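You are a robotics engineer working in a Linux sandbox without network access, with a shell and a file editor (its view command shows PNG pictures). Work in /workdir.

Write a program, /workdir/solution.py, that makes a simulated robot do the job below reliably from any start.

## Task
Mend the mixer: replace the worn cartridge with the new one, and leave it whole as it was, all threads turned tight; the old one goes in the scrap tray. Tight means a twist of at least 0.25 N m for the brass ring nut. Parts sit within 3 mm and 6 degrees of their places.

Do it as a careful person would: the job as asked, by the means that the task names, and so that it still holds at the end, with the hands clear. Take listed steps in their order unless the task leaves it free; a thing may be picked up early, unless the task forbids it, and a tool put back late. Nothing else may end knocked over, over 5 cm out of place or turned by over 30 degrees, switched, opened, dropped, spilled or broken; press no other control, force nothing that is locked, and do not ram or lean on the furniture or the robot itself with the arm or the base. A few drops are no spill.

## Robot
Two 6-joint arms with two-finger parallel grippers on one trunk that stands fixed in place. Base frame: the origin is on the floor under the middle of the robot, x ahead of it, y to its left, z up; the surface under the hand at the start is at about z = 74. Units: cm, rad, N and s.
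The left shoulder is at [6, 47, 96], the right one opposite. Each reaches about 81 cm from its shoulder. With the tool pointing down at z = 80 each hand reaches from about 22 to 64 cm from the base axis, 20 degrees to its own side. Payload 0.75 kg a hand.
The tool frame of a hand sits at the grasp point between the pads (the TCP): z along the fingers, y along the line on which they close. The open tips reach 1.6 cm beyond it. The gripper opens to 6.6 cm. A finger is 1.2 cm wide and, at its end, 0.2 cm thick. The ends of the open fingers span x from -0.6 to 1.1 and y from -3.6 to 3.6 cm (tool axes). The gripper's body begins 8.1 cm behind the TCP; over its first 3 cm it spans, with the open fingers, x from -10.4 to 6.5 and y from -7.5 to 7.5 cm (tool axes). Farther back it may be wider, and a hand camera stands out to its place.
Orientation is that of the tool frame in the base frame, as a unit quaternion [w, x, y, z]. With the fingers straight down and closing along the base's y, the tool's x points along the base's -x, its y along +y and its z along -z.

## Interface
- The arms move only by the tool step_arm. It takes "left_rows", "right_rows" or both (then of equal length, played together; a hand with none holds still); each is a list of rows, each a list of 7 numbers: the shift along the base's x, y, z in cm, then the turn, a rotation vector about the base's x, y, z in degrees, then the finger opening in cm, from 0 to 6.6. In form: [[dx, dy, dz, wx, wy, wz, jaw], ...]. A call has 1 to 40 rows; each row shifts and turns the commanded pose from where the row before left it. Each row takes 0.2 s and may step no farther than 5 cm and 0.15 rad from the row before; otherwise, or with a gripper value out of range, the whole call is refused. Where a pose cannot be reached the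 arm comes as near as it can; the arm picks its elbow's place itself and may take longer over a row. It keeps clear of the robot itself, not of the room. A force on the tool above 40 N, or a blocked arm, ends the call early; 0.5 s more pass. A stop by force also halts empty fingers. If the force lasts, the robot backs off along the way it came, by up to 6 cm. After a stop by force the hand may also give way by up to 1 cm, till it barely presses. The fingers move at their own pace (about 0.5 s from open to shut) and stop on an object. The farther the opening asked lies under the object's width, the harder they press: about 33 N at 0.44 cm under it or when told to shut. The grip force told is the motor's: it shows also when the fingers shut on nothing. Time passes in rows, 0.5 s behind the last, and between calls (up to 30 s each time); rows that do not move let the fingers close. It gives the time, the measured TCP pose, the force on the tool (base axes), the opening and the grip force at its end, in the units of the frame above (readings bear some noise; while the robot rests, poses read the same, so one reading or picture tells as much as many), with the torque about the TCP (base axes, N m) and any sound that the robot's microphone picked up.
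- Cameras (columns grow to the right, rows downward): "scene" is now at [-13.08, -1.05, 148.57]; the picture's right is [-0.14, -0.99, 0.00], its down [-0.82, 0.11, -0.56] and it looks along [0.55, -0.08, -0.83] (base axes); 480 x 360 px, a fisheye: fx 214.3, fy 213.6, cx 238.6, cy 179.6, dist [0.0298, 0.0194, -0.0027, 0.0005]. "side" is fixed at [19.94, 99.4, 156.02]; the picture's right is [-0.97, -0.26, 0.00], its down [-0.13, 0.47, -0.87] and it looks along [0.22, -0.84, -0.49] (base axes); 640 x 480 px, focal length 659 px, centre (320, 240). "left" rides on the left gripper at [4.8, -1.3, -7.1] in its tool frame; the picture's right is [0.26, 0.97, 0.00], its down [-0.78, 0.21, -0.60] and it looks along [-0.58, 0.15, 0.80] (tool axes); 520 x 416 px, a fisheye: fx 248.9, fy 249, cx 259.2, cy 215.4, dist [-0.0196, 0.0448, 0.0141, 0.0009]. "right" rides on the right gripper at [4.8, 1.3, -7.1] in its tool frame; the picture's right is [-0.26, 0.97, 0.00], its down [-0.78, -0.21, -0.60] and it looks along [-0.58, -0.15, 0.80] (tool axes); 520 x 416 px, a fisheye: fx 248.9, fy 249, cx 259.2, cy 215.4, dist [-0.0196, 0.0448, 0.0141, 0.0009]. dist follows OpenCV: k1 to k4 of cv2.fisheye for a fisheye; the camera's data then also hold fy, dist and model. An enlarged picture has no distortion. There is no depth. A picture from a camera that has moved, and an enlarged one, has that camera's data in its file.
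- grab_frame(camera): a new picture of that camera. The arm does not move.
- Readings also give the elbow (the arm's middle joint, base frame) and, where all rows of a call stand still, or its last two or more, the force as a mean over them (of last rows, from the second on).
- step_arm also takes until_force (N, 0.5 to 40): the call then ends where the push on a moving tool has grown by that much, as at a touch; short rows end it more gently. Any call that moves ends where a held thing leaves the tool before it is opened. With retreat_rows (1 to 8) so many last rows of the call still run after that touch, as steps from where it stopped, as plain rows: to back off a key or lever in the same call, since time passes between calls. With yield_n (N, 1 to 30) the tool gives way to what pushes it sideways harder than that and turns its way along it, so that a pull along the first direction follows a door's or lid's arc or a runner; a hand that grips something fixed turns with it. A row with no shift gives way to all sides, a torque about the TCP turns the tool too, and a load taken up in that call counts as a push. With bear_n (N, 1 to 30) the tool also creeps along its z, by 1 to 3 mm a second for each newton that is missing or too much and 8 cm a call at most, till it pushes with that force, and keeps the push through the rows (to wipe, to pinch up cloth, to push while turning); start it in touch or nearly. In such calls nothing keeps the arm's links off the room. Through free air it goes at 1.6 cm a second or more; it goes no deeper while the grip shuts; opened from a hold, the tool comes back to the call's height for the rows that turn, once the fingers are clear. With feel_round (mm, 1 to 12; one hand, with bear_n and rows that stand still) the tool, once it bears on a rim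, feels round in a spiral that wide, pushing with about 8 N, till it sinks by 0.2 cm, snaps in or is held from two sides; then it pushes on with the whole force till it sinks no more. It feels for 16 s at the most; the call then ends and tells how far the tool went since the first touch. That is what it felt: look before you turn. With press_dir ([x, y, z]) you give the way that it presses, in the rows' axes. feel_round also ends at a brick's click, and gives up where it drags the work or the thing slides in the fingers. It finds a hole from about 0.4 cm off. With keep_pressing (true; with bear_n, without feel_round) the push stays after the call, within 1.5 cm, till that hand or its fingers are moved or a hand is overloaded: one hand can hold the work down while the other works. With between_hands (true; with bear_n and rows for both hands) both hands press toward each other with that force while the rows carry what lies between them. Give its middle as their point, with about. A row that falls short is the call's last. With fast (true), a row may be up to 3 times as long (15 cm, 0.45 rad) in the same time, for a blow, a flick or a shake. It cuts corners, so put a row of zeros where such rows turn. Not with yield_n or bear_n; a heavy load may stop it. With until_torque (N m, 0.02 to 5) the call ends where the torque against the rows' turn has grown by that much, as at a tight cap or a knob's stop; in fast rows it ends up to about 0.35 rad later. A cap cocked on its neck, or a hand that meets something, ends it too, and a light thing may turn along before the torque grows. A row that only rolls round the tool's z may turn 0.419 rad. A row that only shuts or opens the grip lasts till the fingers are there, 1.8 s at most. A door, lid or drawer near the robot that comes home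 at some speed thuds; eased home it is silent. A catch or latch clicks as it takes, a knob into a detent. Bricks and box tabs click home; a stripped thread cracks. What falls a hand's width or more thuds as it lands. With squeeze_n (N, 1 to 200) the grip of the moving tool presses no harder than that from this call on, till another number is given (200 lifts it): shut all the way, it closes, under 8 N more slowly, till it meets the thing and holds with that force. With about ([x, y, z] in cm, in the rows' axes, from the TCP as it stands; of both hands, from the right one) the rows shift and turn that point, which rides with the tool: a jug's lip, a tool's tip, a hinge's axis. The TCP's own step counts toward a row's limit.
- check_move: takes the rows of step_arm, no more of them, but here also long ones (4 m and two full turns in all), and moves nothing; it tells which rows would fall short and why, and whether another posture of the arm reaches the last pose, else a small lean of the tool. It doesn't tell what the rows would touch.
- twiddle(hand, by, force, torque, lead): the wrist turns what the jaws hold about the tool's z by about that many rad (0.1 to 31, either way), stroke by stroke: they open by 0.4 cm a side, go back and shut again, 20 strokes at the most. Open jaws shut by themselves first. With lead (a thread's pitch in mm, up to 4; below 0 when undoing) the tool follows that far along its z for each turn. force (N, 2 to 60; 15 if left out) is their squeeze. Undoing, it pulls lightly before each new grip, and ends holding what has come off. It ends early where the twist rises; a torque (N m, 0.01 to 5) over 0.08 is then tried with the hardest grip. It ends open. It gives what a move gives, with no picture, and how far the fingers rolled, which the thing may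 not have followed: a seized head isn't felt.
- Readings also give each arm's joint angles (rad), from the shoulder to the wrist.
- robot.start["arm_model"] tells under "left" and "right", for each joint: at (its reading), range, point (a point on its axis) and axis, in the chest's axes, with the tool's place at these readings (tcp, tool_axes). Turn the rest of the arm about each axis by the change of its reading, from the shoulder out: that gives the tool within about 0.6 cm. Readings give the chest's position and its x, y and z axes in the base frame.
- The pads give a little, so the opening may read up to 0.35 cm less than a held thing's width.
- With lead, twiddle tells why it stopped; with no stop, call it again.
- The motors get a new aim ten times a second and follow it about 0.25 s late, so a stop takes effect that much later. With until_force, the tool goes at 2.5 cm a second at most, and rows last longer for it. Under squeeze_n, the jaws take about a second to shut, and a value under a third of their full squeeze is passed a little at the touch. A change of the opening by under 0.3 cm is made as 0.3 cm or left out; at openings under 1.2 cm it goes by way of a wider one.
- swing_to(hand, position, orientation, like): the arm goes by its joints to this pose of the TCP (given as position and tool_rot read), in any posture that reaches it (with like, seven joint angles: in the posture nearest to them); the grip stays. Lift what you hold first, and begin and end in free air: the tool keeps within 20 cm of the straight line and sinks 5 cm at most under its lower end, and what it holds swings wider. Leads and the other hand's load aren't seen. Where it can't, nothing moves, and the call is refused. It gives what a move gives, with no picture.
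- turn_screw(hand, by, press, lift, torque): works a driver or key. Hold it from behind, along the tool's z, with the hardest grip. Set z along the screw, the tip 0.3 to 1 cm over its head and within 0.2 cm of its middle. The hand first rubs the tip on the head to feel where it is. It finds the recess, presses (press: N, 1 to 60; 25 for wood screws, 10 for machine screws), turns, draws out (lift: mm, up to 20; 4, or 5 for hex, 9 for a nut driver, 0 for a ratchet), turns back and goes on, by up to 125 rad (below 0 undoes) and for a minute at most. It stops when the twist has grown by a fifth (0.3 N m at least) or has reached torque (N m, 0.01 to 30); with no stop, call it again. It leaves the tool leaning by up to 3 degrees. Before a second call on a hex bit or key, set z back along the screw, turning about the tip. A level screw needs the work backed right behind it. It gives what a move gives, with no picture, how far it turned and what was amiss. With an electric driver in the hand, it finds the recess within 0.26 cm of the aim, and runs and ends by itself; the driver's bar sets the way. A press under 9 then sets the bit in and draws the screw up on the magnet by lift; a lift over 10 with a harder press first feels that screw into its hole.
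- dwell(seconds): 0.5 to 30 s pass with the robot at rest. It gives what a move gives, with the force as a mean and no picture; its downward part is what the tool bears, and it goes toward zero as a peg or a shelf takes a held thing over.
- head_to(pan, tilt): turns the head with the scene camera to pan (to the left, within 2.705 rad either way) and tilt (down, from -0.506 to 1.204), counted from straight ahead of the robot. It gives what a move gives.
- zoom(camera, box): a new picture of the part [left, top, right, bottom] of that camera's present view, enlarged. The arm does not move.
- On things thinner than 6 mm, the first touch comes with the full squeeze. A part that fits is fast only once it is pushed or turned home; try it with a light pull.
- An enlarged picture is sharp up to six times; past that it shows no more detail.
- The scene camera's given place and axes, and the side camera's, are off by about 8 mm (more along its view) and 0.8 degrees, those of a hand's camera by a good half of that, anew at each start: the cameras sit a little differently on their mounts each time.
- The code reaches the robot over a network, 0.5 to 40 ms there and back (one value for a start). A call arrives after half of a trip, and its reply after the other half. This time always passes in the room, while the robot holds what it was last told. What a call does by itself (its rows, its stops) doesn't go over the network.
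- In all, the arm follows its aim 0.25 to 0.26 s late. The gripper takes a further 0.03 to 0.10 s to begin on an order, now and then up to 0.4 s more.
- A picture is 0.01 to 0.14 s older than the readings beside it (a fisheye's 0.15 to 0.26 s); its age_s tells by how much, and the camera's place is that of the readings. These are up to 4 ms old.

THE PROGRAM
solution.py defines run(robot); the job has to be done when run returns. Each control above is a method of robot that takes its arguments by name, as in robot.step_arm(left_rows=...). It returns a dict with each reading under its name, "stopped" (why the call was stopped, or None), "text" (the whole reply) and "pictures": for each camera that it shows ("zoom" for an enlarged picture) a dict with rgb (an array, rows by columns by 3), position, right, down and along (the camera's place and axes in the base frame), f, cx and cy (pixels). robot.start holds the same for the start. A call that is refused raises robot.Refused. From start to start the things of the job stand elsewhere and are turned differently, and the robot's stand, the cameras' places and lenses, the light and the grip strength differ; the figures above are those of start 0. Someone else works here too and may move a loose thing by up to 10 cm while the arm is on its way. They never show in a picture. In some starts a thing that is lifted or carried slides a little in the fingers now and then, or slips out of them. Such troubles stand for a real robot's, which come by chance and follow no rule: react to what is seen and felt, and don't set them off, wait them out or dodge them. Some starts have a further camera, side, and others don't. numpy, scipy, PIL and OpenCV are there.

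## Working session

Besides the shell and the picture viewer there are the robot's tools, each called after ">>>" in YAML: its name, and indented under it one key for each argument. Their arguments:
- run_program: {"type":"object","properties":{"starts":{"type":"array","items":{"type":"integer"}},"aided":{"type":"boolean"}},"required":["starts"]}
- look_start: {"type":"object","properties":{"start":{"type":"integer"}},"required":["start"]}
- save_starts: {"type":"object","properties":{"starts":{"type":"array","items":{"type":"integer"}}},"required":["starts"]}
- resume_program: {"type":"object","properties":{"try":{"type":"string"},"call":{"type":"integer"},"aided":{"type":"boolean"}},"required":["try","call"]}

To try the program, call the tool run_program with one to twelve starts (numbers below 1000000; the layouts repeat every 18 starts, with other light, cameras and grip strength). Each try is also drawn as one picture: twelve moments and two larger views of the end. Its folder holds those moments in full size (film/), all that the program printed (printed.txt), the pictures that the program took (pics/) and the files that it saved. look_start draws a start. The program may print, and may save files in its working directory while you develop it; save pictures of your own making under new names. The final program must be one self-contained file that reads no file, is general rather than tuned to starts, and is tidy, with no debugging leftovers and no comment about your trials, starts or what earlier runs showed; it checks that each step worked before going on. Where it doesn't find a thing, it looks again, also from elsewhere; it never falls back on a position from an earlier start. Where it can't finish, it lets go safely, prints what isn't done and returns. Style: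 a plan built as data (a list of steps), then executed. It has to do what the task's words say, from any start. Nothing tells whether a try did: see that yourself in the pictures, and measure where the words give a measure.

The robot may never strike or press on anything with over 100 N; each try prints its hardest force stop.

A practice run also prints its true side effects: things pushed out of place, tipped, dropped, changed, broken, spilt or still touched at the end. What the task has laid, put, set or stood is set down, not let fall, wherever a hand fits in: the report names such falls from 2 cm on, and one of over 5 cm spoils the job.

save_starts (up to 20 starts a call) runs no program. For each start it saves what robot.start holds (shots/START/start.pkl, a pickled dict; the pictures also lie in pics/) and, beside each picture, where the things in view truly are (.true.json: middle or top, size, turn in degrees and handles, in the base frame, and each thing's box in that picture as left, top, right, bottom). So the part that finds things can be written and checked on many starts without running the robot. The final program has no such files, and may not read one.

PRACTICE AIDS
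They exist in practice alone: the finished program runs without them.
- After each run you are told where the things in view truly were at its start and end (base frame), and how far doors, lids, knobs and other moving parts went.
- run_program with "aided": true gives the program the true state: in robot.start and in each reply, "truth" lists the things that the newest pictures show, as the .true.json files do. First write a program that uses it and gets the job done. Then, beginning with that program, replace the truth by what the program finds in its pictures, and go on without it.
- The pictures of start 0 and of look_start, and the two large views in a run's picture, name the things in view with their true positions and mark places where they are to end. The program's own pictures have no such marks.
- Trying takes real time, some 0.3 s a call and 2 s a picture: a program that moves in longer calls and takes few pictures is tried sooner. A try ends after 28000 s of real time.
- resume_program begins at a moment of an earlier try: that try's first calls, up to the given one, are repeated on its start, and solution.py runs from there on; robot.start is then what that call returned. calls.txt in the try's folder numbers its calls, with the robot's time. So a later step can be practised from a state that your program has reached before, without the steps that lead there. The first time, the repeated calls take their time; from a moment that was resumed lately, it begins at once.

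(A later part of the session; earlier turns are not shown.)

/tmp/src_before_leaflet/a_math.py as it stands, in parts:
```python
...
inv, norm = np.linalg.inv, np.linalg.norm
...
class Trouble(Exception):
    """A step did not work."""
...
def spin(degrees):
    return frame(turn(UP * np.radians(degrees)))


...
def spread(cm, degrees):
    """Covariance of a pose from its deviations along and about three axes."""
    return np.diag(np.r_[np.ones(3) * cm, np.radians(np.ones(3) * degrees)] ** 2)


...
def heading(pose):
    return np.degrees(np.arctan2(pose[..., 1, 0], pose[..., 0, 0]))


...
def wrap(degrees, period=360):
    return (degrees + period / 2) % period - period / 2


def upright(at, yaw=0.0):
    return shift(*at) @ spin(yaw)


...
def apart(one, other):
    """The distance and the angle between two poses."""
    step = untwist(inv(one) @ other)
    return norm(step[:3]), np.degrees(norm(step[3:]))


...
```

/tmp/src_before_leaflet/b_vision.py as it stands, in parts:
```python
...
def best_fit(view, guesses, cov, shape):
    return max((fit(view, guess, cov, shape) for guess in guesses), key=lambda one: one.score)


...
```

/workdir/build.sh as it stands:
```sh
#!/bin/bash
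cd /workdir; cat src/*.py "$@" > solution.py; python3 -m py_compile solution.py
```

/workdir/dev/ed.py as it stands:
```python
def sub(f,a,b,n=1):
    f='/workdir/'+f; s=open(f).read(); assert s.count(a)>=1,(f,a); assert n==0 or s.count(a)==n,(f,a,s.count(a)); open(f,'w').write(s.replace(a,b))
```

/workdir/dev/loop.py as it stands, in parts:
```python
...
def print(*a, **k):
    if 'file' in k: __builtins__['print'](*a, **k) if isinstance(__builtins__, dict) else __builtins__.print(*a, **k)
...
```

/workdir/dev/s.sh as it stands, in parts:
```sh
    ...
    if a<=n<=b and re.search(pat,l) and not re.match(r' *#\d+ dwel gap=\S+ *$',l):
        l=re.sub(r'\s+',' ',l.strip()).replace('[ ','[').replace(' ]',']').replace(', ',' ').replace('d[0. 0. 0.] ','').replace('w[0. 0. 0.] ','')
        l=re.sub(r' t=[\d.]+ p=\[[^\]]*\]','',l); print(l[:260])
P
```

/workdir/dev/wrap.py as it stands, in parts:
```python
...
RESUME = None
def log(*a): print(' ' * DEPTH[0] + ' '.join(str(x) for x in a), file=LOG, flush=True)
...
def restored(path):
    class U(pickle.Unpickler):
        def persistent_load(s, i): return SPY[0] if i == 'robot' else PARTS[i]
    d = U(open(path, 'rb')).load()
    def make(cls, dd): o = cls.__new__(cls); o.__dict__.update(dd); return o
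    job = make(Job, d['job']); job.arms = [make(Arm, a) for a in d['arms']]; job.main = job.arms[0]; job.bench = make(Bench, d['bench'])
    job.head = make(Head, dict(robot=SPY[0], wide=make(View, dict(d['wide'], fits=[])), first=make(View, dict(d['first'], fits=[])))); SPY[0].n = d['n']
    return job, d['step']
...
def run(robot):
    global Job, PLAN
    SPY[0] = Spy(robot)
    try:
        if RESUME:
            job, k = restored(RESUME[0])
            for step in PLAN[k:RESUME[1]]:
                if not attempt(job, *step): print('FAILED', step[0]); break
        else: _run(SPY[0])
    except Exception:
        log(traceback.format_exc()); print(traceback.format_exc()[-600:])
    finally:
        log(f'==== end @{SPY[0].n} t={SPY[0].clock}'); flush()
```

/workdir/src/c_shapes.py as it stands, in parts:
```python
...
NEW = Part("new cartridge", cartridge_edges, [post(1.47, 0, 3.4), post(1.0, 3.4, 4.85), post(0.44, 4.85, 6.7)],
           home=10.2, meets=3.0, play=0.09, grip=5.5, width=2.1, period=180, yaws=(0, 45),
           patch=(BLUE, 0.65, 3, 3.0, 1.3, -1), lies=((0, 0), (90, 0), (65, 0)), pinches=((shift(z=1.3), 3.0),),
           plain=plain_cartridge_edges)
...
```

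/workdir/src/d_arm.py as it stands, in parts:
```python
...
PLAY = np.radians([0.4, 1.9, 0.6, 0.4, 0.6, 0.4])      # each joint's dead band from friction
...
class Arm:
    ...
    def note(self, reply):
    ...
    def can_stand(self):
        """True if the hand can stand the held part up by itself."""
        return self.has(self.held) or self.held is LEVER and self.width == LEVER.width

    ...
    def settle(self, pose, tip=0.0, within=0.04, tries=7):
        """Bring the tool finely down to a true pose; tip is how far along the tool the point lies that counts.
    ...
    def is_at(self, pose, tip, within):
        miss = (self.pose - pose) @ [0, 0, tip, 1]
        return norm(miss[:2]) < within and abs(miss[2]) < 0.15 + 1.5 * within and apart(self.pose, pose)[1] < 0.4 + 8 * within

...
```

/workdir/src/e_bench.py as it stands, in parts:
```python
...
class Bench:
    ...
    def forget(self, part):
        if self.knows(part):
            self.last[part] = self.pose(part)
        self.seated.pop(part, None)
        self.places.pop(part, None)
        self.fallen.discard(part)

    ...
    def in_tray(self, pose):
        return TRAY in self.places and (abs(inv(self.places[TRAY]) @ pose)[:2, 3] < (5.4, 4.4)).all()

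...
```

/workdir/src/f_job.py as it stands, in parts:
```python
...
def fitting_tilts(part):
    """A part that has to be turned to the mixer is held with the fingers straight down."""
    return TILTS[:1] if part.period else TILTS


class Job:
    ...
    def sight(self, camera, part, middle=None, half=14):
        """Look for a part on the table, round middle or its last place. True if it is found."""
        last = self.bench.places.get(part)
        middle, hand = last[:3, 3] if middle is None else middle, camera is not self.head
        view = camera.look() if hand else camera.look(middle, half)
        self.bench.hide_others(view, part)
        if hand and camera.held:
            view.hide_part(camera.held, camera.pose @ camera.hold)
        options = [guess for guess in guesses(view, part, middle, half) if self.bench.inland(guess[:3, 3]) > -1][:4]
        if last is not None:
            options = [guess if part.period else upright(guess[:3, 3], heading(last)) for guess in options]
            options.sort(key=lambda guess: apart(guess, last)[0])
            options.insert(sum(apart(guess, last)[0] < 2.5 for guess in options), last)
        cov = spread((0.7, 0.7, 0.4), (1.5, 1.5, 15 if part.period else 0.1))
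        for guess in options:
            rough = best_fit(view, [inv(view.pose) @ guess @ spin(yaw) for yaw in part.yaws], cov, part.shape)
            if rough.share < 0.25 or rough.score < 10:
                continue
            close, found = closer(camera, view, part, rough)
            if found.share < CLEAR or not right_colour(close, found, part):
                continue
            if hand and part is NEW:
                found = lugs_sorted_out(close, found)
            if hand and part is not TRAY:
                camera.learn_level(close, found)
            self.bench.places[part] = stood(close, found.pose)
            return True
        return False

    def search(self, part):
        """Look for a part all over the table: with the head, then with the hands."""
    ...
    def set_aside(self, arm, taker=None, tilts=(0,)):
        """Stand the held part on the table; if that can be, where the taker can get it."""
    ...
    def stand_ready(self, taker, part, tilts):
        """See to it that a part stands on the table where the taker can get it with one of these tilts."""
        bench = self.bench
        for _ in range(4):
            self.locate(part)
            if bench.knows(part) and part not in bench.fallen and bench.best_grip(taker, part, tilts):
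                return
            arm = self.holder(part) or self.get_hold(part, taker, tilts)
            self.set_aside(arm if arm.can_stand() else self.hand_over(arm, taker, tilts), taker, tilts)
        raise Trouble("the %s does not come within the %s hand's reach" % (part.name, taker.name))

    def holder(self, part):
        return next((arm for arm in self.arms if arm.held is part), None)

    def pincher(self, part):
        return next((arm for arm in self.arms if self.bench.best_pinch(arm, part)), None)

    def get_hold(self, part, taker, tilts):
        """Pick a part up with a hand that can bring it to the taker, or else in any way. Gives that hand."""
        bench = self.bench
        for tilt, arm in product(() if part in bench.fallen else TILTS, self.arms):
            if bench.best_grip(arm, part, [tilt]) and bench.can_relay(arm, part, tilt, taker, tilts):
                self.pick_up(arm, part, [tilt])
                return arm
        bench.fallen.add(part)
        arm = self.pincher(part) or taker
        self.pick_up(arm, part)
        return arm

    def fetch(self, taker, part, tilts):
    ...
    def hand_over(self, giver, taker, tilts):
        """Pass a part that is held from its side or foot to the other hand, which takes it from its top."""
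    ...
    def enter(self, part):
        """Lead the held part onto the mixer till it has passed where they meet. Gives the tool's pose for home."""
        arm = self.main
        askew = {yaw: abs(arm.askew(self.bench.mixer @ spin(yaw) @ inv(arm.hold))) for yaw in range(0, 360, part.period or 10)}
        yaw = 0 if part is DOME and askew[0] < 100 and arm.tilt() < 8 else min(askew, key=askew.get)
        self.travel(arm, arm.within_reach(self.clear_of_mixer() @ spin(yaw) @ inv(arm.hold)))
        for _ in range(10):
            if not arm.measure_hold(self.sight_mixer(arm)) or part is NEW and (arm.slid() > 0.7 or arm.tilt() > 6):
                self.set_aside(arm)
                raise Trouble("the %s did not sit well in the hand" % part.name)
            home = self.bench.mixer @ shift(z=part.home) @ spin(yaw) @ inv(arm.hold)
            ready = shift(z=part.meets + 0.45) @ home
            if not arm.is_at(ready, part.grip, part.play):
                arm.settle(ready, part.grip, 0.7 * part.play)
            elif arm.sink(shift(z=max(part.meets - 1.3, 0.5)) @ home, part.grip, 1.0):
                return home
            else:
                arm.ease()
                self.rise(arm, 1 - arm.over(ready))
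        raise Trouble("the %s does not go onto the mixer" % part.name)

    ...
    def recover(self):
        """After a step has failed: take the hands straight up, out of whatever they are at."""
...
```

View /tmp/m.png

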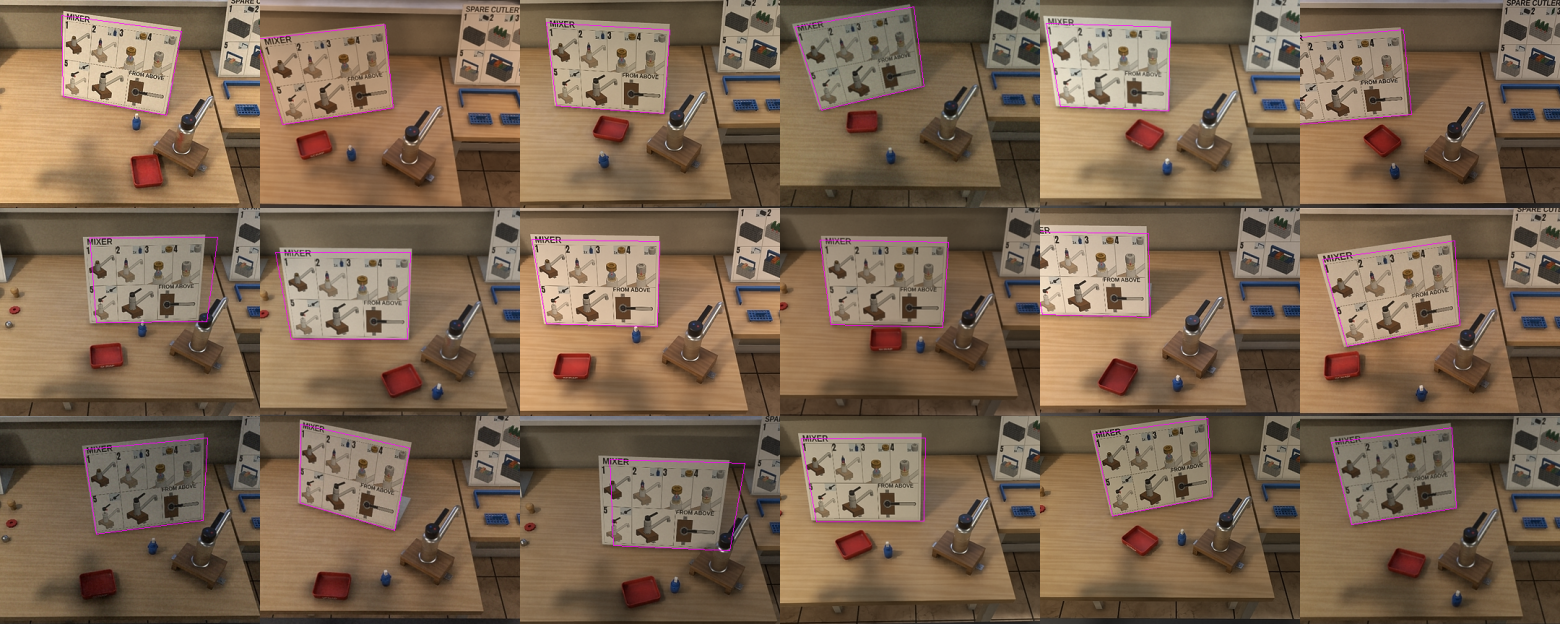

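```bash
cd /workdir && cat dev/dry2.sh; grep -n "Bench(" dev/*.py | cut -c1-220; timeout 560 dev/dry2.sh 2>&1 | tail -22 | cut -c1-160
```

```text
#!/bin/bash
# dry2.sh [seed] [move]: all 18 layouts on two CPUs -> /tmp/m.png
cd /workdir; export OMP_NUM_THREADS=1 OPENBLAS_NUM_THREADS=1
ONLY="0 1 2 3 4 5 6 7 8" OUT=/tmp/a.png python3 dev/dry.py "$@" > /tmp/a.txt 2>&1 &
ONLY="9 10 11 12 13 14 15 16 17" OUT=/tmp/b.png python3 dev/dry.py "$@" > /tmp/b.txt 2>&1; wait
cat /tmp/a.txt /tmp/b.txt
python3 -c "
from PIL import Image; import numpy as np
Image.fromarray(np.vstack([np.array(Image.open(f'/tmp/{k}.png')) for k in 'ab'])).save('/tmp/m.png')"
dev/dry.py:46:    B=J.bench=Bench(upright(at,-35),[e for e in(front,*sides,lf) if e is not None],lf)
dev/dryfall.py:16:    B=J.bench=Bench(upright(at,-35),[e for e in(front,*sides,lf) if e is not None],lf)
dev/drymove.py:16:    B=J.bench=Bench(upright(at,-35),[e for e in(front,*sides,lf) if e is not None],lf)
0 17s q3 39 room 1.1 top 21 r:leve(30,-27) t0 r2.0 r:dome(47,-2) t15 r2.2 r:ring(35,6) t15 r2.8 r:worn(35,-6) t0 r1.6 r:new (28,4) t28 r2.4
1 29s q3 37 room 1.2 top 21 r:leve(31,3) t0 r2.3 r:dome(27,-20) t0 r2.5 r:ring(49,-1) t15 r1.8 r:worn(28,-3) t0 r2.4 l:worn(44,26) t0 r1.6 l:new (28,-3) t0 r2.3
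2 24s q3 40 room 1.6 top 19 r:leve(34,2) t0 r3.0 r:dome(30,-17) t0 r2.1 r:ring(30,-7) t0 r2.2 r:worn(28,-1) t0 r2.3 l:worn(52,14) t0 r2.0 l:new (28,-1) t0 r2.4
3 26s q3 41 room 1.5 top 19 r:leve(35,-24) t0 r2.6 r:dome(40,-2) t0 r2.8 r:ring(34,-8) t0 r2.1 r:worn(34,3) t0 r2.5 l:worn(56,18) t0 r1.7 l:new (34,3) t0 r3.1
4 17s q3 38 room 1.2 top 21 r:leve(30,-22) t0 r2.0 r:dome(30,-9) t0 r2.3 r:ring(32,9) t15 r2.3 r:worn(40,0) t0 r2.3 l:worn(48,8) t0 r2.0
5 21s q3 38 room 1.2 top 21 r:leve(30,2) t0 r2.1 r:dome(27,-19) t0 r2.3 r:ring(40,7) t15 r2.1 r:worn(27,-4) t0 r2.6 l:worn(46,16) t0 r2.2 l:new (27,-4) t0 r2.8
6 25s q3 16 room 1.5 top 19 <q3 [ 16.  41.  53.  62.  69.  76.  82.  87.  91.  96. 100. 103. 106. 109. 111. 113. 115. 116. 117.] [ 27.  44. 106.]> r:leve(40,-8)
7 9s q3 30 room 0.5 top 21 r:leve(30,-27) t0 r2.0 r:dome(45,0) t15 r2.5 r:ring(36,11) t28 r2.8 r:worn(34,-1) t0 r1.6 (take ring r1.8)
8 24s q3 41 room 1.6 top 19 r:leve(35,0) t0 r2.3 r:dome(30,-22) t0 r2.1 r:ring(30,-6) t0 r2.4 r:worn(30,5) t0 r2.6 l:worn(40,26) t0 r1.7 l:new (30,5) t15 r2.2
9 23s q3 40 room 1.5 top 19 r:leve(39,-6) t0 r2.4 r:dome(35,-29) t0 r2.9 r:ring(35,-15) t0 r2.6 r:worn(35,1) t0 r3.4 l:worn(50,10) t0 r0.7 r:new (35,1) t15 r3.4
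10 17s q3 32 room 1.4 top 19 r:leve(30,-17) t0 r2.0 r:dome(33,4) t0 r2.4 r:ring(29,-11) t0 r0.8 r:worn(28,8) t0 r1.8 l:worn(34,16) t0 r1.9 (take ring r0.8)
11 19s q3 36 room 1.0 top 21 r:leve(36,3) t0 r2.4 r:dome(27,-24) t0 r2.3 r:ring(46,0) t15 r2.4 r:worn(31,-3) t0 r2.4 l:worn(38,27) t0 r1.6
12 27s q3 27 room 1.6 top 19 r:leve(30,-34) t0 r2.6 r:dome(35,-8) t0 r2.7 r:ring(56,-19) t0 r2.4 r:worn(34,-0) t0 r3.2 l:worn(35,11) t0 r1.7
13 17s q3 42 room 1.2 top 21 r:leve(30,-22) t0 r2.0 r:dome(30,-6) t0 r2.4 r:ring(45,3) t15 r2.4 r:worn(29,5) t0 r2.3 l:worn(33,19) t0 r1.6
14 12s q3 41 room 1.5 top 19 r:leve(30,-34) t0 r2.6 r:dome(45,-7) t0 r2.8 r:ring(32,-13) t0 r2.8 r:worn(34,3) t0 r1.8
15 26s q3 39 room 1.6 top 19 r:leve(34,-27) t0 r2.3 r:dome(39,-6) t0 r2.3 r:ring(34,-13) t0 r2.1 r:worn(37,1) t0 r2.7 l:worn(52,20) t0 r1.7 l:new (37,1) t0 r3.0
16 23s q3 40 room 1.5 top 19 r:leve(40,-3) t0 r2.8 r:dome(35,-27) t0 r2.1 r:ring(35,-11) t0 r2.4 r:worn(35,1) t0 r2.5 l:worn(51,11) t0 r0.9 r:new (35,1) t15 r2.
17 17s q3 28 room 0.5 top 21 r:leve(34,-1) t0 r2.2 r:dome(30,-22) t0 r2.1 r:ring(60,-8) t28 r1.8 r:worn(28,4) t0 r2.8 l:worn(44,7) t0 r1.8 (take ring r2.0)
```

```bash
cd /workdir && grep -n "lf=" dev/dry.py dev/dryfall.py dev/drymove.py | cut -c1-260; sed -i 's/\[e for e in(front,\*sides,lf) if e is not None\],lf)/[e for e in(front,*sides) if e is not None],find_leaflet(v,upright(at,-35)))/' dev/dry.py dev/dryfall.py dev/drymove.py; ./build.sh dev/wrap.py; echo ok
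```

```text
dev/dry.py:45:    front,*sides,lf=[None if b is None else shift(*at)@b for b in BD[k]]
dev/dryfall.py:15:    front,*sides,lf=[None if b is None else shift(*at)@b for b in BD[k]]
dev/drymove.py:15:    front,*sides,lf=[None if b is None else shift(*at)@b for b in BD[k]]
ok
```

>>> run_program:
  starts: [236,246,247,248,249,250,251,252,253,254,255,256]
  aided: true

```text
start 236: the program ran to its end; ended at 942 s after 614 calls; force stops 0; side effects: none; picture: runs/054_start236/film.png
truly, at the start (base frame, cm): new cartridge middle [37.5, 15.6, 77.4], turned 39.0 degrees; dome cover middle [42.0, -7.0, 87.2], turned -125.0 degrees; mixer lever middle [44.6, -8.8, 91.4], turned -125.0 degrees; scrap tray top [51.9, 14.5, 74.4], turned 75.0 degrees; scrap tray middle [51.9, 14.5, 75.2], turned 75.0 degrees
truly, at the end (base frame, cm): new cartridge middle [42.0, -7.0, 87.6], turned -125.0 degrees; brass ring nut middle [42.0, -7.0, 87.2], turned -19.0 degrees; dome cover middle [42.0, -7.0, 87.2], turned -129.0 degrees; mixer lever middle [44.6, -8.8, 91.4], turned -125.0 degrees; worn cartridge middle [52.5, 14.5, 77.8], turned -137.0 degrees; scrap tray top [51.9, 14.5, 74.4], turned 75.0 degrees
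take the ring nut off: the right arm was stopped: out of reach
The mixer is mended.

start 246: the program ran to its end; ended at 899 s after 557 calls; force stops 0; side effects: none; picture: runs/054_start246/film.png
truly, at the start (base frame, cm): new cartridge middle [49.9, -7.1, 77.4], turned 0.0 degrees; dome cover middle [42.0, -22.0, 87.2], turned -125.0 degrees; mixer lever middle [44.6, -23.8, 91.4], turned -125.0 degrees; scrap tray top [35.3, 11.3, 74.4], turned -78.0 degrees; scrap tray middle [35.3, 11.3, 75.2], turned -78.0 degrees; fork grid middle [63.5, -50.5, 75.3], turned 0.0 degrees
truly, at the end (base frame, cm): new cartridge middle [42.0, -22.0, 87.6], turned 55.0 degrees; dome cover middle [42.0, -22.0, 87.2], turned -126.0 degrees; mixer lever middle [44.6, -23.8, 91.4], turned -125.0 degrees; worn cartridge middle [35.4, 11.2, 77.8], turned -75.0 degrees; scrap tray top [35.3, 11.3, 74.4], turned -78.0 degrees
The mixer is mended.

start 247: the program ran to its end; ended at 1254 s after 730 calls; force stops 0; side effects: none; picture: runs/054_start247/film.png
truly, at the start (base frame, cm): new cartridge middle [34.7, 1.6, 77.4], turned -159.0 degrees; dome cover middle [42.0, -12.0, 87.2], turned -125.0 degrees; mixer lever middle [44.6, -13.8, 91.4], turned -125.0 degrees; scrap tray top [32.7, 18.7, 74.4], turned -94.0 degrees; scrap tray middle [32.7, 18.7, 75.2], turned -94.0 degrees
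truly, at the end (base frame, cm): new cartridge middle [42.0, -12.0, 87.6], turned -125.0 degrees; brass ring nut middle [42.0, -12.0, 87.2], turned 45.0 degrees; dome cover middle [42.0, -12.0, 87.2], turned -132.0 degrees; mixer lever middle [44.6, -13.8, 91.4], turned -125.0 degrees; worn cartridge middle [32.9, 18.6, 77.8], turned -61.0 degrees; scrap tray top [32.7, 18.7, 74.4], turned -94.0 degrees; scrap tray middle [32.7, 18.7, 75.2], turned -94.0 degrees
press the lever on: the lever does not go onto the mixer
The mixer is mended.

start 248: the program ran to its end; ended at 831 s after 532 calls; force stops 0; side effects: none; picture: runs/054_start248/film.png
truly, at the start (base frame, cm): new cartridge middle [35.8, -7.9, 77.4], turned 76.0 degrees; dome cover middle [42.0, -22.0, 87.2], turned -125.0 degrees; mixer lever middle [44.6, -23.8, 91.4], turned -125.0 degrees; scrap tray top [34.2, 3.1, 74.4], turned 106.0 degrees; dome nut middle [56.0, 47.0, 75.0], turned 90.0 degrees; ring burr middle [56.0, 54.5, 75.0], turned -90.0 degrees; burr shaft middle [55.5, 63.0, 79.8], turned -90.0 degrees; setting wheel middle [64.5, 47.0, 74.4], turned -90.0 degrees; fork grid middle [63.5, -50.5, 75.3], turned 0.0 degrees
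truly, at the end (base frame, cm): new cartridge middle [42.0, -22.0, 87.6], turned 56.0 degrees; dome cover middle [42.0, -22.0, 87.2], turned -140.0 degrees; mixer lever middle [44.6, -23.8, 91.4], turned -125.0 degrees; worn cartridge middle [34.7, 3.4, 77.8], turned -89.0 degrees; scrap tray top [34.2, 3.1, 74.4], turned 106.0 degrees; ring burr middle [56.0, 54.5, 75.0], turned -90.0 degrees
The mixer is mended.

start 249: the program ran to its end; ended at 1106 s after 718 calls; force stops 0; side effects: none; picture: runs/054_start249/film.png
truly, at the start (base frame, cm): new cartridge middle [47.9, 7.1, 77.4], turned -83.0 degrees; dome cover middle [47.0, -17.0, 87.2], turned -125.0 degrees; mixer lever middle [49.6, -18.8, 91.4], turned -125.0 degrees; scrap tray top [51.9, 19.5, 74.4], turned 119.0 degrees; scrap tray middle [51.9, 19.5, 75.2], turned 119.0 degrees
truly, at the end (base frame, cm): new cartridge middle [47.0, -17.0, 87.6], turned -125.0 degrees; brass ring nut middle [47.0, -17.0, 87.2], turned -16.0 degrees; dome cover middle [47.0, -17.0, 87.2], turned -119.0 degrees; mixer lever middle [49.6, -18.9, 91.4], turned -125.0 degrees; worn cartridge middle [51.6, 18.9, 77.8], turned -61.0 degrees; scrap tray top [51.9, 19.5, 74.4], turned 119.0 degrees
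put the new cartridge in: the new cartridge did not sit well in the hand
screw the ring nut on: the ring nut slipped out of the hand
The mixer is mended.

start 250: the program ran to its end; ended at 987 s after 609 calls; force stops 0; side effects: none; picture: runs/054_start250/film.png
truly, at the start (base frame, cm): new cartridge middle [52.3, -4.3, 77.4], turned 48.0 degrees; dome cover middle [47.0, -17.0, 87.2], turned -125.0 degrees; mixer lever middle [49.6, -18.8, 91.4], turned -125.0 degrees; scrap tray top [52.3, 10.7, 74.4], turned -129.0 degrees; scrap tray middle [52.3, 10.7, 75.2], turned -129.0 degrees
truly, at the end (base frame, cm): new cartridge middle [47.0, -17.0, 87.6], turned 55.0 degrees; brass ring nut middle [47.0, -17.0, 87.2], turned 55.0 degrees; dome cover middle [47.0, -17.0, 87.2], turned -125.0 degrees; mixer lever middle [49.6, -18.8, 91.4], turned -125.0 degrees; worn cartridge middle [51.7, 11.4, 77.8], turned -75.0 degrees; scrap tray top [52.3, 10.7, 74.4], turned -129.0 degrees
The mixer is mended.

start 251: the program ran to its end; ended at 873 s after 555 calls; force stops 0; side effects: none; picture: runs/054_start251/film.png
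truly, at the start (base frame, cm): new cartridge middle [29.0, -8.5, 77.4], turned 59.0 degrees; dome cover middle [42.0, -12.0, 87.2], turned -125.0 degrees; mixer lever middle [44.6, -13.8, 91.4], turned -125.0 degrees; scrap tray top [43.9, 7.4, 74.4], turned 71.0 degrees; scrap tray middle [43.9, 7.4, 75.2], turned 71.0 degrees
truly, at the end (base frame, cm): new cartridge middle [42.0, -12.0, 87.6], turned 55.0 degrees; brass ring nut middle [42.0, -12.0, 87.2], turned 55.0 degrees; dome cover middle [42.0, -12.0, 87.2], turned -126.0 degrees; mixer lever middle [44.6, -13.9, 91.4], turned -126.0 degrees; worn cartridge middle [43.9, 7.1, 77.8], turned -90.0 degrees; scrap tray top [43.9, 7.4, 74.4], turned 71.0 degrees
The mixer is mended.

start 252: the program ran to its end; ended at 905 s after 457 calls; force stops 0; side effects: none; picture: runs/054_start252/film.png
truly, at the start (base frame, cm): new cartridge middle [54.9, -2.7, 77.4], turned 103.0 degrees; dome cover middle [42.0, -17.0, 87.2], turned -125.0 degrees; mixer lever middle [44.6, -18.8, 91.4], turned -125.0 degrees; scrap tray top [35.1, -5.5, 74.4], turned -173.0 degrees; scrap tray middle [35.1, -5.5, 75.2], turned -173.0 degrees
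truly, at the end (base frame, cm): new cartridge middle [35.6, 2.3, 75.5], turned -73.0 degrees; brass ring nut middle [35.8, 6.7, 75.0], turned 67.0 degrees; dome cover middle [47.7, -1.8, 76.0], turned -119.0 degrees; mixer lever middle [32.9, -28.8, 75.9], turned -120.0 degrees; worn cartridge middle [36.9, -7.1, 75.9], turned -104.0 degrees; scrap tray top [35.1, -5.5, 74.4], turned -173.0 degrees
put the new cartridge in: the new cartridge slipped out of the hand
put the new cartridge in: the right hand cannot get at the new cartridge
put the new cartridge in: the right hand cannot get at the new cartridge
put the new cartridge in: the right hand cannot get at the new cartridge
put the new cartridge in: the right hand cannot get at the new cartridge
put the new cartridge in: the right hand cannot get at the new cartridge
Not done: put the new cartridge in; screw the ring nut on; press the dome cover on; press the lever on

start 253: the program ran to its end; ended at 1004 s after 632 calls; force stops 0; side effects: none; picture: runs/054_start253/film.png
truly, at the start (base frame, cm): new cartridge middle [39.6, 12.3, 77.4], turned 63.0 degrees; dome cover middle [37.0, -7.0, 87.2], turned -125.0 degrees; mixer lever middle [39.6, -8.8, 91.4], turned -125.0 degrees; scrap tray top [44.2, 25.9, 74.4], turned -67.0 degrees; scrap tray middle [44.2, 25.9, 75.2], turned -67.0 degrees
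truly, at the end (base frame, cm): new cartridge middle [37.0, -7.0, 87.6], turned 54.0 degrees; brass ring nut middle [37.0, -7.0, 87.2], turned 52.0 degrees; dome cover middle [37.0, -7.0, 87.2], turned -121.0 degrees; mixer lever middle [39.6, -8.8, 91.4], turned -125.0 degrees; worn cartridge middle [44.0, 25.4, 77.8], turned -30.0 degrees; scrap tray top [44.2, 25.9, 74.4], turned -67.0 degrees; scrap tray middle [44.2, 25.9, 75.2], turned -67.0 degrees; dome nut middle [51.0, 62.0, 75.0], turned 90.0 degrees; fork grid middle [58.5, -48.0, 75.3], turned 0.0 degrees; fork grid middle [58.5, -35.5, 75.3], turned 0.0 degrees
The mixer is mended.

start 254: the program ran to its end; ended at 1157 s after 709 calls; force stops 0; side effects: none; picture: runs/054_start254/film.png
truly, at the start (base frame, cm): new cartridge middle [37.5, 15.6, 77.4], turned 39.0 degrees; dome cover middle [42.0, -7.0, 87.2], turned -125.0 degrees; mixer lever middle [44.6, -8.8, 91.4], turned -125.0 degrees; scrap tray top [51.9, 14.5, 74.4], turned 75.0 degrees; scrap tray middle [51.9, 14.5, 75.2], turned 75.0 degrees
truly, at the end (base frame, cm): new cartridge middle [42.0, -7.0, 87.6], turned 55.0 degrees; brass ring nut middle [42.0, -7.0, 87.2], turned -21.0 degrees; dome cover middle [42.0, -7.0, 87.2], turned -124.0 degrees; mixer lever middle [44.6, -8.9, 91.4], turned -126.0 degrees; worn cartridge middle [51.9, 14.5, 77.8], turned -43.0 degrees; scrap tray top [51.9, 14.5, 74.4], turned 75.0 degrees
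put the worn cartridge in the scrap tray: the scrap tray does not stay in one place
put the worn cartridge in the scrap tray: the scrap tray does not stay in one place
The mixer is mended.

start 255: the program ran to its end; ended at 1003 s after 625 calls; force stops 0; side effects: none; picture: runs/054_start255/film.png
truly, at the start (base frame, cm): new cartridge middle [39.1, 6.5, 77.4], turned -81.0 degrees; dome cover middle [47.0, -12.0, 87.2], turned -125.0 degrees; mixer lever middle [49.6, -13.8, 91.4], turned -125.0 degrees; scrap tray top [55.6, 17.9, 74.4], turned 94.0 degrees
truly, at the end (base frame, cm): new cartridge middle [47.0, -12.0, 87.6], turned -125.0 degrees; dome cover middle [47.0, -12.0, 87.2], turned -125.0 degrees; mixer lever middle [49.6, -13.9, 91.4], turned -127.0 degrees; worn cartridge middle [55.5, 17.9, 77.8], turned -76.0 degrees; scrap tray top [55.6, 17.9, 74.4], turned 94.0 degrees
The mixer is mended.

start 256: the program ran to its end; ended at 955 s after 577 calls; force stops 0; side effects: none; picture: runs/054_start256/film.png
truly, at the start (base frame, cm): new cartridge middle [33.8, 0.0, 77.4], turned -139.0 degrees; dome cover middle [42.0, -12.0, 87.2], turned -125.0 degrees; mixer lever middle [44.6, -13.8, 91.4], turned -125.0 degrees; scrap tray top [48.1, 7.8, 74.4], turned -122.0 degrees; scrap tray middle [48.1, 7.8, 75.2], turned -122.0 degrees
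truly, at the end (base frame, cm): new cartridge middle [42.0, -12.0, 87.6], turned -125.0 degrees; brass ring nut middle [42.0, -12.0, 87.2], turned 64.0 degrees; dome cover middle [42.0, -12.0, 87.2], turned -123.0 degrees; mixer lever middle [44.6, -13.9, 91.4], turned -125.0 degrees; worn cartridge middle [48.5, 7.6, 77.8], turned 136.0 degrees; scrap tray top [48.1, 7.8, 74.4], turned -122.0 degrees
The mixer is mended.
```

```bash
cd /workdir; cat > dev/ctx.py <<'E'
import re,sys
# ctx.py RUN K BACK regex : the lines before the K-th trouble
L=open('/workdir/runs/%s/log.txt'%sys.argv[1]).read().split('\n')
k=[i for i,l in enumerate(L) if '!!' in l][int(sys.argv[2])]
out=[]
for l in L[max(k-int(sys.argv[3]),0):k+1+int(sys.argv[5] if len(sys.argv)>5 else 0)]:
    if re.search(sys.argv[4]+'|!!',l):
        l=re.sub(r' t=[\d.]+ p=\[[^\]]*\]','',l); l=re.sub(r'\s+',' ',l).replace('[ ','[').replace(' ]',']').replace(', ',' ').replace('z[0. 0.] ','').replace('w[0. 0. 0.] ','').replace('d[0. 0. 0.] ','')
        print(l[:230])
E
echo == 236; python3 dev/ctx.py 054_start236 0 10 '.' ; echo == 254; python3 dev/ctx.py 054_start254 0 60 '= sight|> travel|> search' 5;  echo == 247; python3 dev/ctx.py 054_start247 0 400 '= hold|= miss|> enter|> rise' | tail -32
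```

```text
== 236
 fit v174 ring nut n136 sc38 sh0.33 wh0.32 d[-0.53 0.31 0.73] [-1.2 4.7 -0.]
 fit v174 ring nut n140 sc27 sh0.21 wh0.17 d[-0.08 -0.36 -0.16] [0.7 1.4 -0.]
 fit v175 ring nut n136 sc93 sh0.69 wh0.66 d[-0.02 -0.03 -0.02] [-0.9 0.5 0.]
 = hold ring nut [-0.47 -0.07 1.36] z[7.5 10.] yaw -10.9 at [29.24 -7.81 78.52] z[11.1 4.1] yaw -29.9 <true#175 [29.0 -6.8 79.5] foot 77.9 yaw 154.0 tilt 12>
 > settle right [29.23 -7.13 76.16] z[11.5 4.9] yaw -40.9 tip=2.05 within=0.25 tries=3 @175
 #176 r n2 d[0.61 1.15 0.57] w[6.9 -11.4 -0.9] F=[6.0 13.4 -7.2] Tz=-0.06 gap=4.45 gf=32.8 
 #177 r n8 d[-0.75 -0.7 -4.19] w[-2.2 0.3 0.6] F=[0.2 1.9 3.2] Tz=-0.03 gap=4.38 gf=30.2 
 = miss [-0.02 -0.02 0.2] 0.59
 > land right [29.66 -7.3 74.] yaw -30.0 @177
 #178 r n2 d[-0.04 -0. -1.09] w[0. 0.1 0.1] F=[-1.0 -1.8 15.4] Tz=-0.11 gap=4.38 gf=30.2 right hand out of reach approached as far as the arm can: row 2 (row 2: the arm would meet the robot's body; short by 0.3 cm and 0.0 rad)
 !! the right arm was stopped: out of reach
== 254
 = sight worn cartridge [28.32 -0.03 74.] yaw 15.9 <true#261 [28.0 -0.5 77.4] foot 74.0 yaw 16.0 tilt 0>
 > travel left [52.66 15.3 85.84] z[0.5 0.6] yaw 148.8 @270
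 = sight scrap tray [53.3 15.98 74.] yaw -14.8 <true#274 [51.9 14.5 75.2] foot 74.0 yaw 165.0 tilt 0>
 > travel left [53.42 15.82 85.84] z[0.7 0.5] yaw 133.8 @274
 = sight scrap tray [52.08 15.28 74.] yaw 75.1 <true#279 [51.9 14.5 75.2] foot 74.0 yaw 165.0 tilt 0>
 > travel left [52.24 15.15 85.84] z[0.5 0.6] yaw 148.8 @279
 = sight scrap tray [52.72 13.98 74.] yaw 165.2 <true#283 [51.9 14.5 75.2] foot 74.0 yaw 165.0 tilt 0>
 > travel left [52.84 13.81 85.84] z[0.7 0.5] yaw 133.8 @283
 = sight scrap tray [52.1 15.27 74.] yaw 75.0 <true#288 [51.9 14.5 75.2] foot 74.0 yaw 165.0 tilt 0>
 !! the scrap tray does not stay in one place
 > travel left [52.26 15.14 85.84] z[0.5 0.6] yaw 148.8 @289
== 247
 > enter dome cover @503
 = hold dome cover [0.05 0.13 2.15] z[-0.5 -0.9] yaw -104.9 at [42.27 -11.73 92.58] z[0.4 0.1] yaw -34.0 <true#507 [42.2 -11.8 94.6] foot 92.5 yaw -35.0 tilt 1>
 = miss [0.04 -0.03 -0.14] 0.27
 = hold dome cover [0.04 0.14 2.21] z[-0.4 -0.5] yaw -104.9 at [42.14 -11.98 88.36] z[0.3 0.3] yaw -34.2 <true#517 [42.0 -12.1 90.4] foot 88.4 yaw -35.0 tilt 1>
 > rise right 4.00 @524
 = miss [0.08 -0.02 -0.13] 0.15
 > rise right 2.50 @538
 = miss [0.11 -0.02 -0.06] 0.27
 > rise right 3.50 way=[0. 0. 1.] @566
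 = hold lever [-0.02 0.01 2.21] z[-0.1 -0.] yaw 179.1 at [30.55 -22.65 77.54] z[0.6 0.1] yaw -29.4 <true#573 [33.1 -24.3 79.4] foot 77.4 yaw -30.0 tilt 1>
 > enter lever @573
 = hold lever [-0.02 -0. 2.23] z[-0. 0.] yaw 179.9 at [42.49 -11.58 91.7] z[0.8 0.8] yaw -34.9 <true#579 [45.0 -13.5 93.6] foot 91.6 yaw -35.0 tilt 1>
 = miss [-0.12 -0.04 0.07] 0.28
 = hold lever [-0.01 0.02 2.24] z[0.1 0.] yaw 179.8 at [41.96 -11.9 91.43] z[0.2 0.1] yaw -34.4 <true#591 [44.4 -13.8 93.3] foot 91.4 yaw -34.0 tilt 0>
 = miss [-0.04 0.01 -0.11] 0.35
 = hold lever [-0.01 0.02 2.24] z[0.1 0.1] yaw 179.8 at [42.01 -11.88 91.2] z[0.3 0.1] yaw -34.7 <true#602 [44.5 -13.8 93.1] foot 91.1 yaw -34.0 tilt 0>
 = miss [-0.02 -0.05 0.] 0.24
 = hold lever [-0.02 0.02 2.24] z[0.1 -0.] yaw 179.6 at [42. -11.87 91.24] z[-0.1 0.1] yaw -34.3 <true#611 [44.5 -13.8 93.1] foot 91.2 yaw -34.0 tilt 0>
 = miss [0.16 -0.05 -0.1] 0.34
 = hold lever [-0.02 0.02 2.24] z[0.2 0.] yaw 179.9 at [42.27 -11.95 91.26] z[0.2 0.2] yaw -34.6 <true#623 [44.8 -13.8 93.1] foot 91.2 yaw -34.0 tilt 0>
 = miss [0.13 0.01 -0.04] 0.27
 = hold lever [-0.01 0.03 2.24] z[0.2 0.] yaw 179.8 at [42.2 -11.94 91.25] z[0.1 0.2] yaw -34.2 <true#636 [44.7 -13.8 93.1] foot 91.2 yaw -34.0 tilt 0>
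 = miss [-0.03 0. 0.12] 0.19
 = hold lever [-0.02 0.02 2.24] z[0.3 -0.] yaw 178.8 at [42.08 -11.93 91.41] z[-0. 0.1] yaw -33.4 <true#645 [44.6 -13.8 93.3] foot 91.4 yaw -34.0 tilt 0>
 = miss [0.01 -0.03 -0.06] 0.29
 = hold lever [-0.02 0.02 2.24] z[0.3 -0.] yaw 179.5 at [42.05 -11.95 91.18] z[0. 0.1] yaw -35.2 <true#653 [44.5 -13.9 93.1] foot 91.1 yaw -35.0 tilt 0>
 = miss [0.06 -0.23 -0.09] 0.38
 = hold lever [-0.02 0.02 2.23] z[0.4 -0.] yaw 178.5 at [42.14 -12.17 91.22] z[-0. 0.1] yaw -33.5 <true#665 [44.6 -14.1 93.1] foot 91.2 yaw -35.0 tilt 0>
 = miss [0.04 -0.01 0.1] 0.05
 = hold lever [-0.01 0.02 2.25] z[0.4 -0.] yaw 179.9 at [42.12 -11.93 91.36] z[0. 0.1] yaw -35.9 <true#679 [44.6 -13.9 93.3] foot 91.3 yaw -36.0 tilt 0>
 = miss [-0.04 0. 0.09] 0.22
 !! the lever does not go onto the mixer
```

```bash
cd /workdir && python3 dev/ctx.py 054_start252 0 22 '= hold|> set_|> travel|gap=0|> pick' 70 | grep -v "^ fit" | head -12; grep "= over\|= sight worn" runs/054_start252/log.txt | head -8 | sed 's/  */ /g' | cut -c1-170; grep "scrap tray n" runs/054_start254/log.txt | sed -n '6,30p' | sed 's/  */ /g; s/scrap tray//' | cut -c1-60 | paste - - - - - | head -5; ls runs/054_start252/pics | tail -3
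```

```text
 = hold new cartridge [0.3 0.19 5.46] z[0.2 0.1] yaw -146.6 at [28.05 3.75 76.96] z[0.4 0.8] yaw 26.4 <true#286 [28.2 4.2 80.3] foot 76.9 yaw -154.0 tilt 1>
 > travel right [42.53 -17.24 94.56] z[0.2 -0.] yaw 178.9 @286
 #287 r n20 d[14.45 -22.39 11.82] w[2.8 0.4 -61.2] F=[4.1 5.4 2.3] Tz=-0.03 gap=0.0 gf=25.6 stopped in row 20 (right hand): the held thing left the tool; the commanded pose is now the measured one
 !! the new cartridge slipped out of the hand
 > travel right [35.2 -0.6 98.] yaw -121.3 @292
 > pick_up right new cartridge @298
 !! the right hand cannot get at the new cartridge
 > travel right [35.2 -0.6 98.] yaw -121.3 @303
 > travel right [42.18 -17.23 98.] yaw -139.4 @308
 = over 0.49 [38.68 2.9 75.73] lean 91 <true#298 [35.6, 2.3, 75.5] foot 73.1 yaw 17.0 tilt 90>
 = over 0.48 [38.71 2.84 75.87] lean 94 <true#308 [35.6, 2.3, 75.5] foot 73.1 yaw 17.0 tilt 90>
 = over 0.00 [ 41.94 -16.85 84.37] lean 8 <true#313 [35.6, 2.3, 75.5] foot 73.1 yaw 17.0 tilt 90>
 = over 0.00 [33.66 -6.66 75.86] lean 90 <true#318 [35.6, 2.3, 75.5] foot 73.1 yaw 17.0 tilt 90>
 = over 0.63 [39.11 3.08 75.65] lean 89 <true#325 [35.6, 2.3, 75.5] foot 73.1 yaw 17.0 tilt 90>
 = over 0.50 [38.76 2.93 75.6 ] lean 91 <true#336 [35.6, 2.3, 75.5] foot 73.1 yaw 17.0 tilt 90>
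 = over 0.00 [ 41.93 -17.2 85.18] lean 4 <true#342 [35.6, 2.3, 75.5] foot 73.1 yaw 17.0 tilt 90>
 = over 0.00 [33.67 -6.68 75.81] lean 90 <true#347 [35.6, 2.3, 75.5] foot 73.1 yaw 17.0 tilt 90>
 fit v273  n46 sc24 sh0.62 wh0.54 d[0.15 2.05 0.21] [ -0.2 0	 fit v273  n40 sc12 sh0.39 wh0.12 d[ 1.28 -0. -0.1 ] [-0.1 0	 fit v273  n44 sc19 sh0.46 wh0.29 d[ 0.95 0.05 -0.02] [ -0.1	 fit v273  n37 sc21 sh0.63 wh0.50 d[0.28 0.26 0.02] [-0. 0.1	 fit v274  n56 sc29 sh0.52 wh0.42 d[0. 0.02 0.01] [-0. -0. 0
 fit v278  n46 sc25 sh0.64 wh0.52 d[0.2 1.97 0.15] [ -0.1 0.	 fit v278  n39 sc3 sh0.08 wh0.06 d[ 0.3 -0.01 0. ] [0. 0. 3.	 fit v278  n46 sc37 sh0.86 wh0.71 d[ 1.1 1.07 -0.09] [ -0.1 	 fit v278  n40 sc20 sh0.55 wh0.44 d[0.19 0.28 0.05] [-0. -0.	 fit v279  n57 sc35 sh0.76 wh0.67 d[ 0.16 -0.03 0.34] [-0. -
 fit v282  n48 sc10 sh0.31 wh0.10 d[0. 1.91 0.24] [ -0.1 0.1	 fit v282  n42 sc17 sh0.48 wh0.25 d[0.87 0.19 0.25] [ 0.2 -0	 fit v282  n44 sc20 sh0.47 wh0.33 d[ 0.73 -0.21 -0.04] [ 0. 	 fit v282  n42 sc22 sh0.56 wh0.46 d[-0.17 0.14 0.05] [-0. 0.	 fit v283  n51 sc24 sh0.47 wh0.37 d[-0.01 -0.01 -0.01] [ 0. 
 fit v287  n46 sc24 sh0.53 wh0.44 d[ 0.24 -0.17 0.03] [ 0. -	 fit v287  n50 sc20 sh0.46 wh0.30 d[0.92 0.32 0.27] [ 0.1 0.	 fit v287  n53 sc47 sh0.92 wh0.77 d[1.12 0.43 0.27] [ -0.1 -	 fit v287  n46 sc7 sh0.19 wh0.08 d[-0.02 0.13 0.02] [-0. -0.	 fit v288  n62 sc49 sh0.80 wh0.70 d[ 0.02 -0.01 0. ] [-0.1 -
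 fit v293  n46 sc25 sh0.64 wh0.54 d[0.08 1.8 0.21] [ -0.1 0.	 fit v293  n41 sc13 sh0.39 wh0.14 d[ 1.06 -0.1 -0.1 ] [-0.2 	 fit v293  n44 sc17 sh0.41 wh0.23 d[ 0.69 0.06 -0.04] [ 0.2 	 fit v293  n42 sc22 sh0.58 wh0.47 d[0.16 0.46 0.05] [-0. 0.1	 fit v294  n55 sc29 sh0.53 wh0.43 d[ 0.01 0.01 -0. ] [-0. -0
503_zoom.png
504_zoom.json
504_zoom.png
```

```bash
cd /workdir && python3 - <<'E'
from PIL import Image
import numpy as np
ims=[Image.open(f'runs/054_start254/v{n}.jpg').resize((420,336)) for n in (278,282)]+[Image.open('runs/054_start252/v296.jpg' if __import__('os').path.exists('runs/054_start252/v296.jpg') else 'runs/054_start252/v297.jpg').resize((420,336))]
Image.fromarray(np.hstack([np.array(i) for i in ims])).save('/tmp/m.png')
E
ls runs/054_start252/v29*.jpg
```

```text
runs/054_start252/v292.jpg
runs/054_start252/v296.jpg
runs/054_start252/v297.jpg
runs/054_start252/v298.jpg
```

View /tmp/m.png

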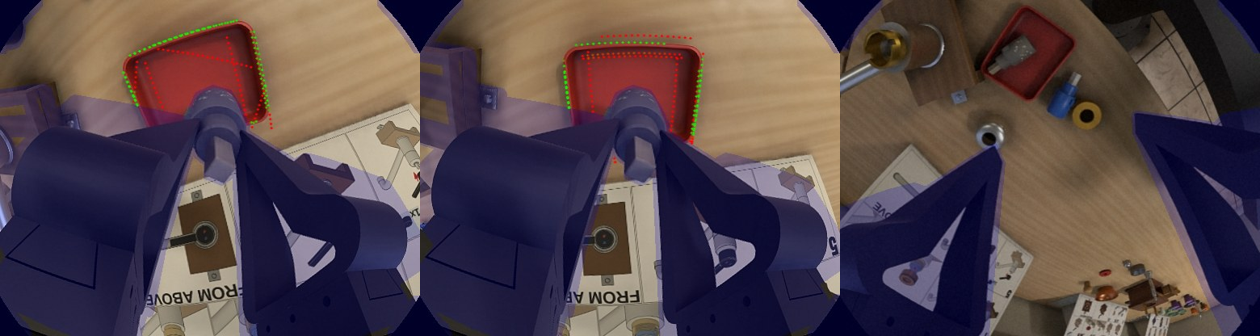

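```bash
cd /workdir && python3 - <<'E'
exec(open('dev/ed.py').read())
sub('src/f_job.py', """        if last is not None:
            options = [guess if part.period else upright(guess[:3, 3], heading(last)) for guess in options]
            options.sort(key=lambda guess: apart(guess, last)[0])
            options.insert(sum(apart(guess, last)[0] < 2.5 for guess in options), last)
        cov = spread((0.7, 0.7, 0.4), (1.5, 1.5, 15 if part.period else 0.1))
        for guess in options:
            rough = best_fit(view, [inv(view.pose) @ guess @ spin(yaw) for yaw in part.yaws], cov, part.shape)
""", """        groups = [[guess] for guess in options]
        if last is not None:
            options = [guess if part.period else upright(guess[:3, 3], heading(last)) for guess in options]
            options.sort(key=lambda guess: apart(guess, last)[0])
            near = sum(apart(guess, last)[0] < 2.5 for guess in options)
            groups = [options[:near] + [last]] + [[guess] for guess in options[near:]]
        cov = spread((0.7, 0.7, 0.4), (1.5, 1.5, 15 if part.period else 0.1))
        for group in groups:
            poses = [inv(view.pose) @ guess @ spin(yaw) for guess in group for yaw in part.yaws]
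            rough = best_fit(view, poses, cov, part.shape)
""")
sub('src/f_job.py', """                return
            arm = self.holder(part) or self.get_hold(part, taker, tilts)
            self.set_aside(arm if arm.can_stand() else self.hand_over(arm, taker, tilts), taker, tilts)
        raise Trouble("the %s does not come within the %s hand's reach" % (part.name, taker.name))
""", """                return
            self.relay(taker, part, tilts)
        raise Trouble("the %s does not come within the %s hand's reach" % (part.name, taker.name))

    def relay(self, taker, part, tilts):
        arm = self.holder(part) or self.get_hold(part, taker, tilts)
        self.set_aside(arm if arm.can_stand() else self.hand_over(arm, taker, tilts), taker, tilts)

    def make_room(self, part):
        \"\"\"Move a loose neighbour away, if that is what keeps the hands from a part.\"\"\"
        bench = self.bench
        for other, place in list(bench.places.items()):
            if other not in bench.fallen and not bench.in_tray(place):
                del bench.places[other]
                helps, bench.places[other] = self.pincher(part), place
                if helps:
                    return self.relay(self.main, other, fitting_tilts(other))
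""")
sub('src/f_job.py', """        bench.fallen.add(part)
        arm = self.pincher(part) or taker
""", """        bench.fallen.add(part)
        if not self.pincher(part):
            self.make_room(part)
        arm = self.pincher(part) or taker
""")
sub('src/f_job.py', """        for _ in range(10):
            if not arm.measure_hold""", """        for play in np.linspace(1, 1.9, 10) * part.play:
            if not arm.measure_hold""")
sub('src/f_job.py', """            if not arm.is_at(ready, part.grip, part.play):
                arm.settle(ready, part.grip, 0.7 * part.play)""", """            if not arm.is_at(ready, part.grip, play):
                arm.settle(ready, part.grip, 0.7 * part.play)""")
sub('dev/wrap.py', """            job, k = restored(RESUME[0])
""", """            job, k = restored(RESUME[0])
            if len(RESUME) > 2: RESUME[2](job, robot)
""")
E
grep "==== 8" runs/054_start252/log.txt; grep -n "^ *287\b\|^287" runs/054_start252/calls.txt | cut -c1-120; grep "= sight\|> land" runs/054_start252/log.txt | tail -6 | sed 's/  */ /g' | cut -c1-150
```

```text
==== 8 put the new cartridge in @224 t=389.8
287:287 484.2 s step_arm
 = sight new cartridge [55.01 -2.71 74. ] z[0. 0.] yaw 13.7 <true#229 [54.9, -2.7, 77.4] foot 74.0 yaw -167.0 tilt 0>
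 = sight new cartridge [55.02 -2.71 74. ] z[0. 0.] yaw 13.7 <true#236 [54.9, -2.7, 77.4] foot 74.0 yaw -167.0 tilt 0>
 > land right [28.18 3.57 74. ] z[0. 0.] yaw 30.0 @252
 = sight new cartridge [28.28 3.98 74. ] z[0. 0.] yaw 26.3 <true#264 [28.2, 4.4, 77.4] foot 74.0 yaw -154.0 tilt 0>
 = sight new cartridge [28.14 3.99 74. ] z[0. 0.] yaw 26.2 <true#269 [28.2, 4.4, 77.4] foot 74.0 yaw -154.0 tilt 0>
 = sight new cartridge [28.15 3.96 74. ] z[0. 0.] yaw 26.7 <true#277 [28.2, 4.4, 77.4] foot 74.0 yaw -154.0 tilt 0>
```

```bash
cd /workdir && cat > /tmp/d1.py <<'E'

def hook(job, robot):
    a = job.main; a.note(robot.start); a.aim, a.slack, a.jaw = a.read, PLAY / 2, 0.0
    job.bench.places[NEW] = upright((28.15, 3.96, 74)); job.bench.forget(NEW); job.recover()
RESUME = ('/workdir/runs/054_start252/ck224.pkl', 13, hook)
E
./build.sh dev/wrap.py /tmp/d1.py
```

```text
(no output)
```

>>> resume_program:
  try: "054_start252"
  call: 287
  aided: true

```text
start 252: the program ran to its end; ended at 1256 s after 473 calls; force stops 0; side effects: none; picture: runs/055_start252/film.png
truly, at the start (base frame, cm): new cartridge middle [54.9, -2.7, 77.4], turned 103.0 degrees; dome cover middle [42.0, -17.0, 87.2], turned -125.0 degrees; mixer lever middle [44.6, -18.8, 91.4], turned -125.0 degrees; scrap tray top [35.1, -5.5, 74.4], turned -173.0 degrees; scrap tray middle [35.1, -5.5, 75.2], turned -173.0 degrees
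truly, at the end (base frame, cm): new cartridge middle [42.0, -17.0, 87.6], turned -125.0 degrees; brass ring nut middle [42.0, -17.0, 87.2], turned 60.0 degrees; dome cover middle [42.0, -17.0, 87.2], turned -125.0 degrees; mixer lever middle [44.6, -18.8, 91.4], turned -125.0 degrees; worn cartridge middle [36.9, -7.1, 75.9], turned -104.0 degrees; scrap tray top [35.1, -5.5, 74.4], turned -173.0 degrees
put the new cartridge in: the fingers did not close on the new cartridge
```

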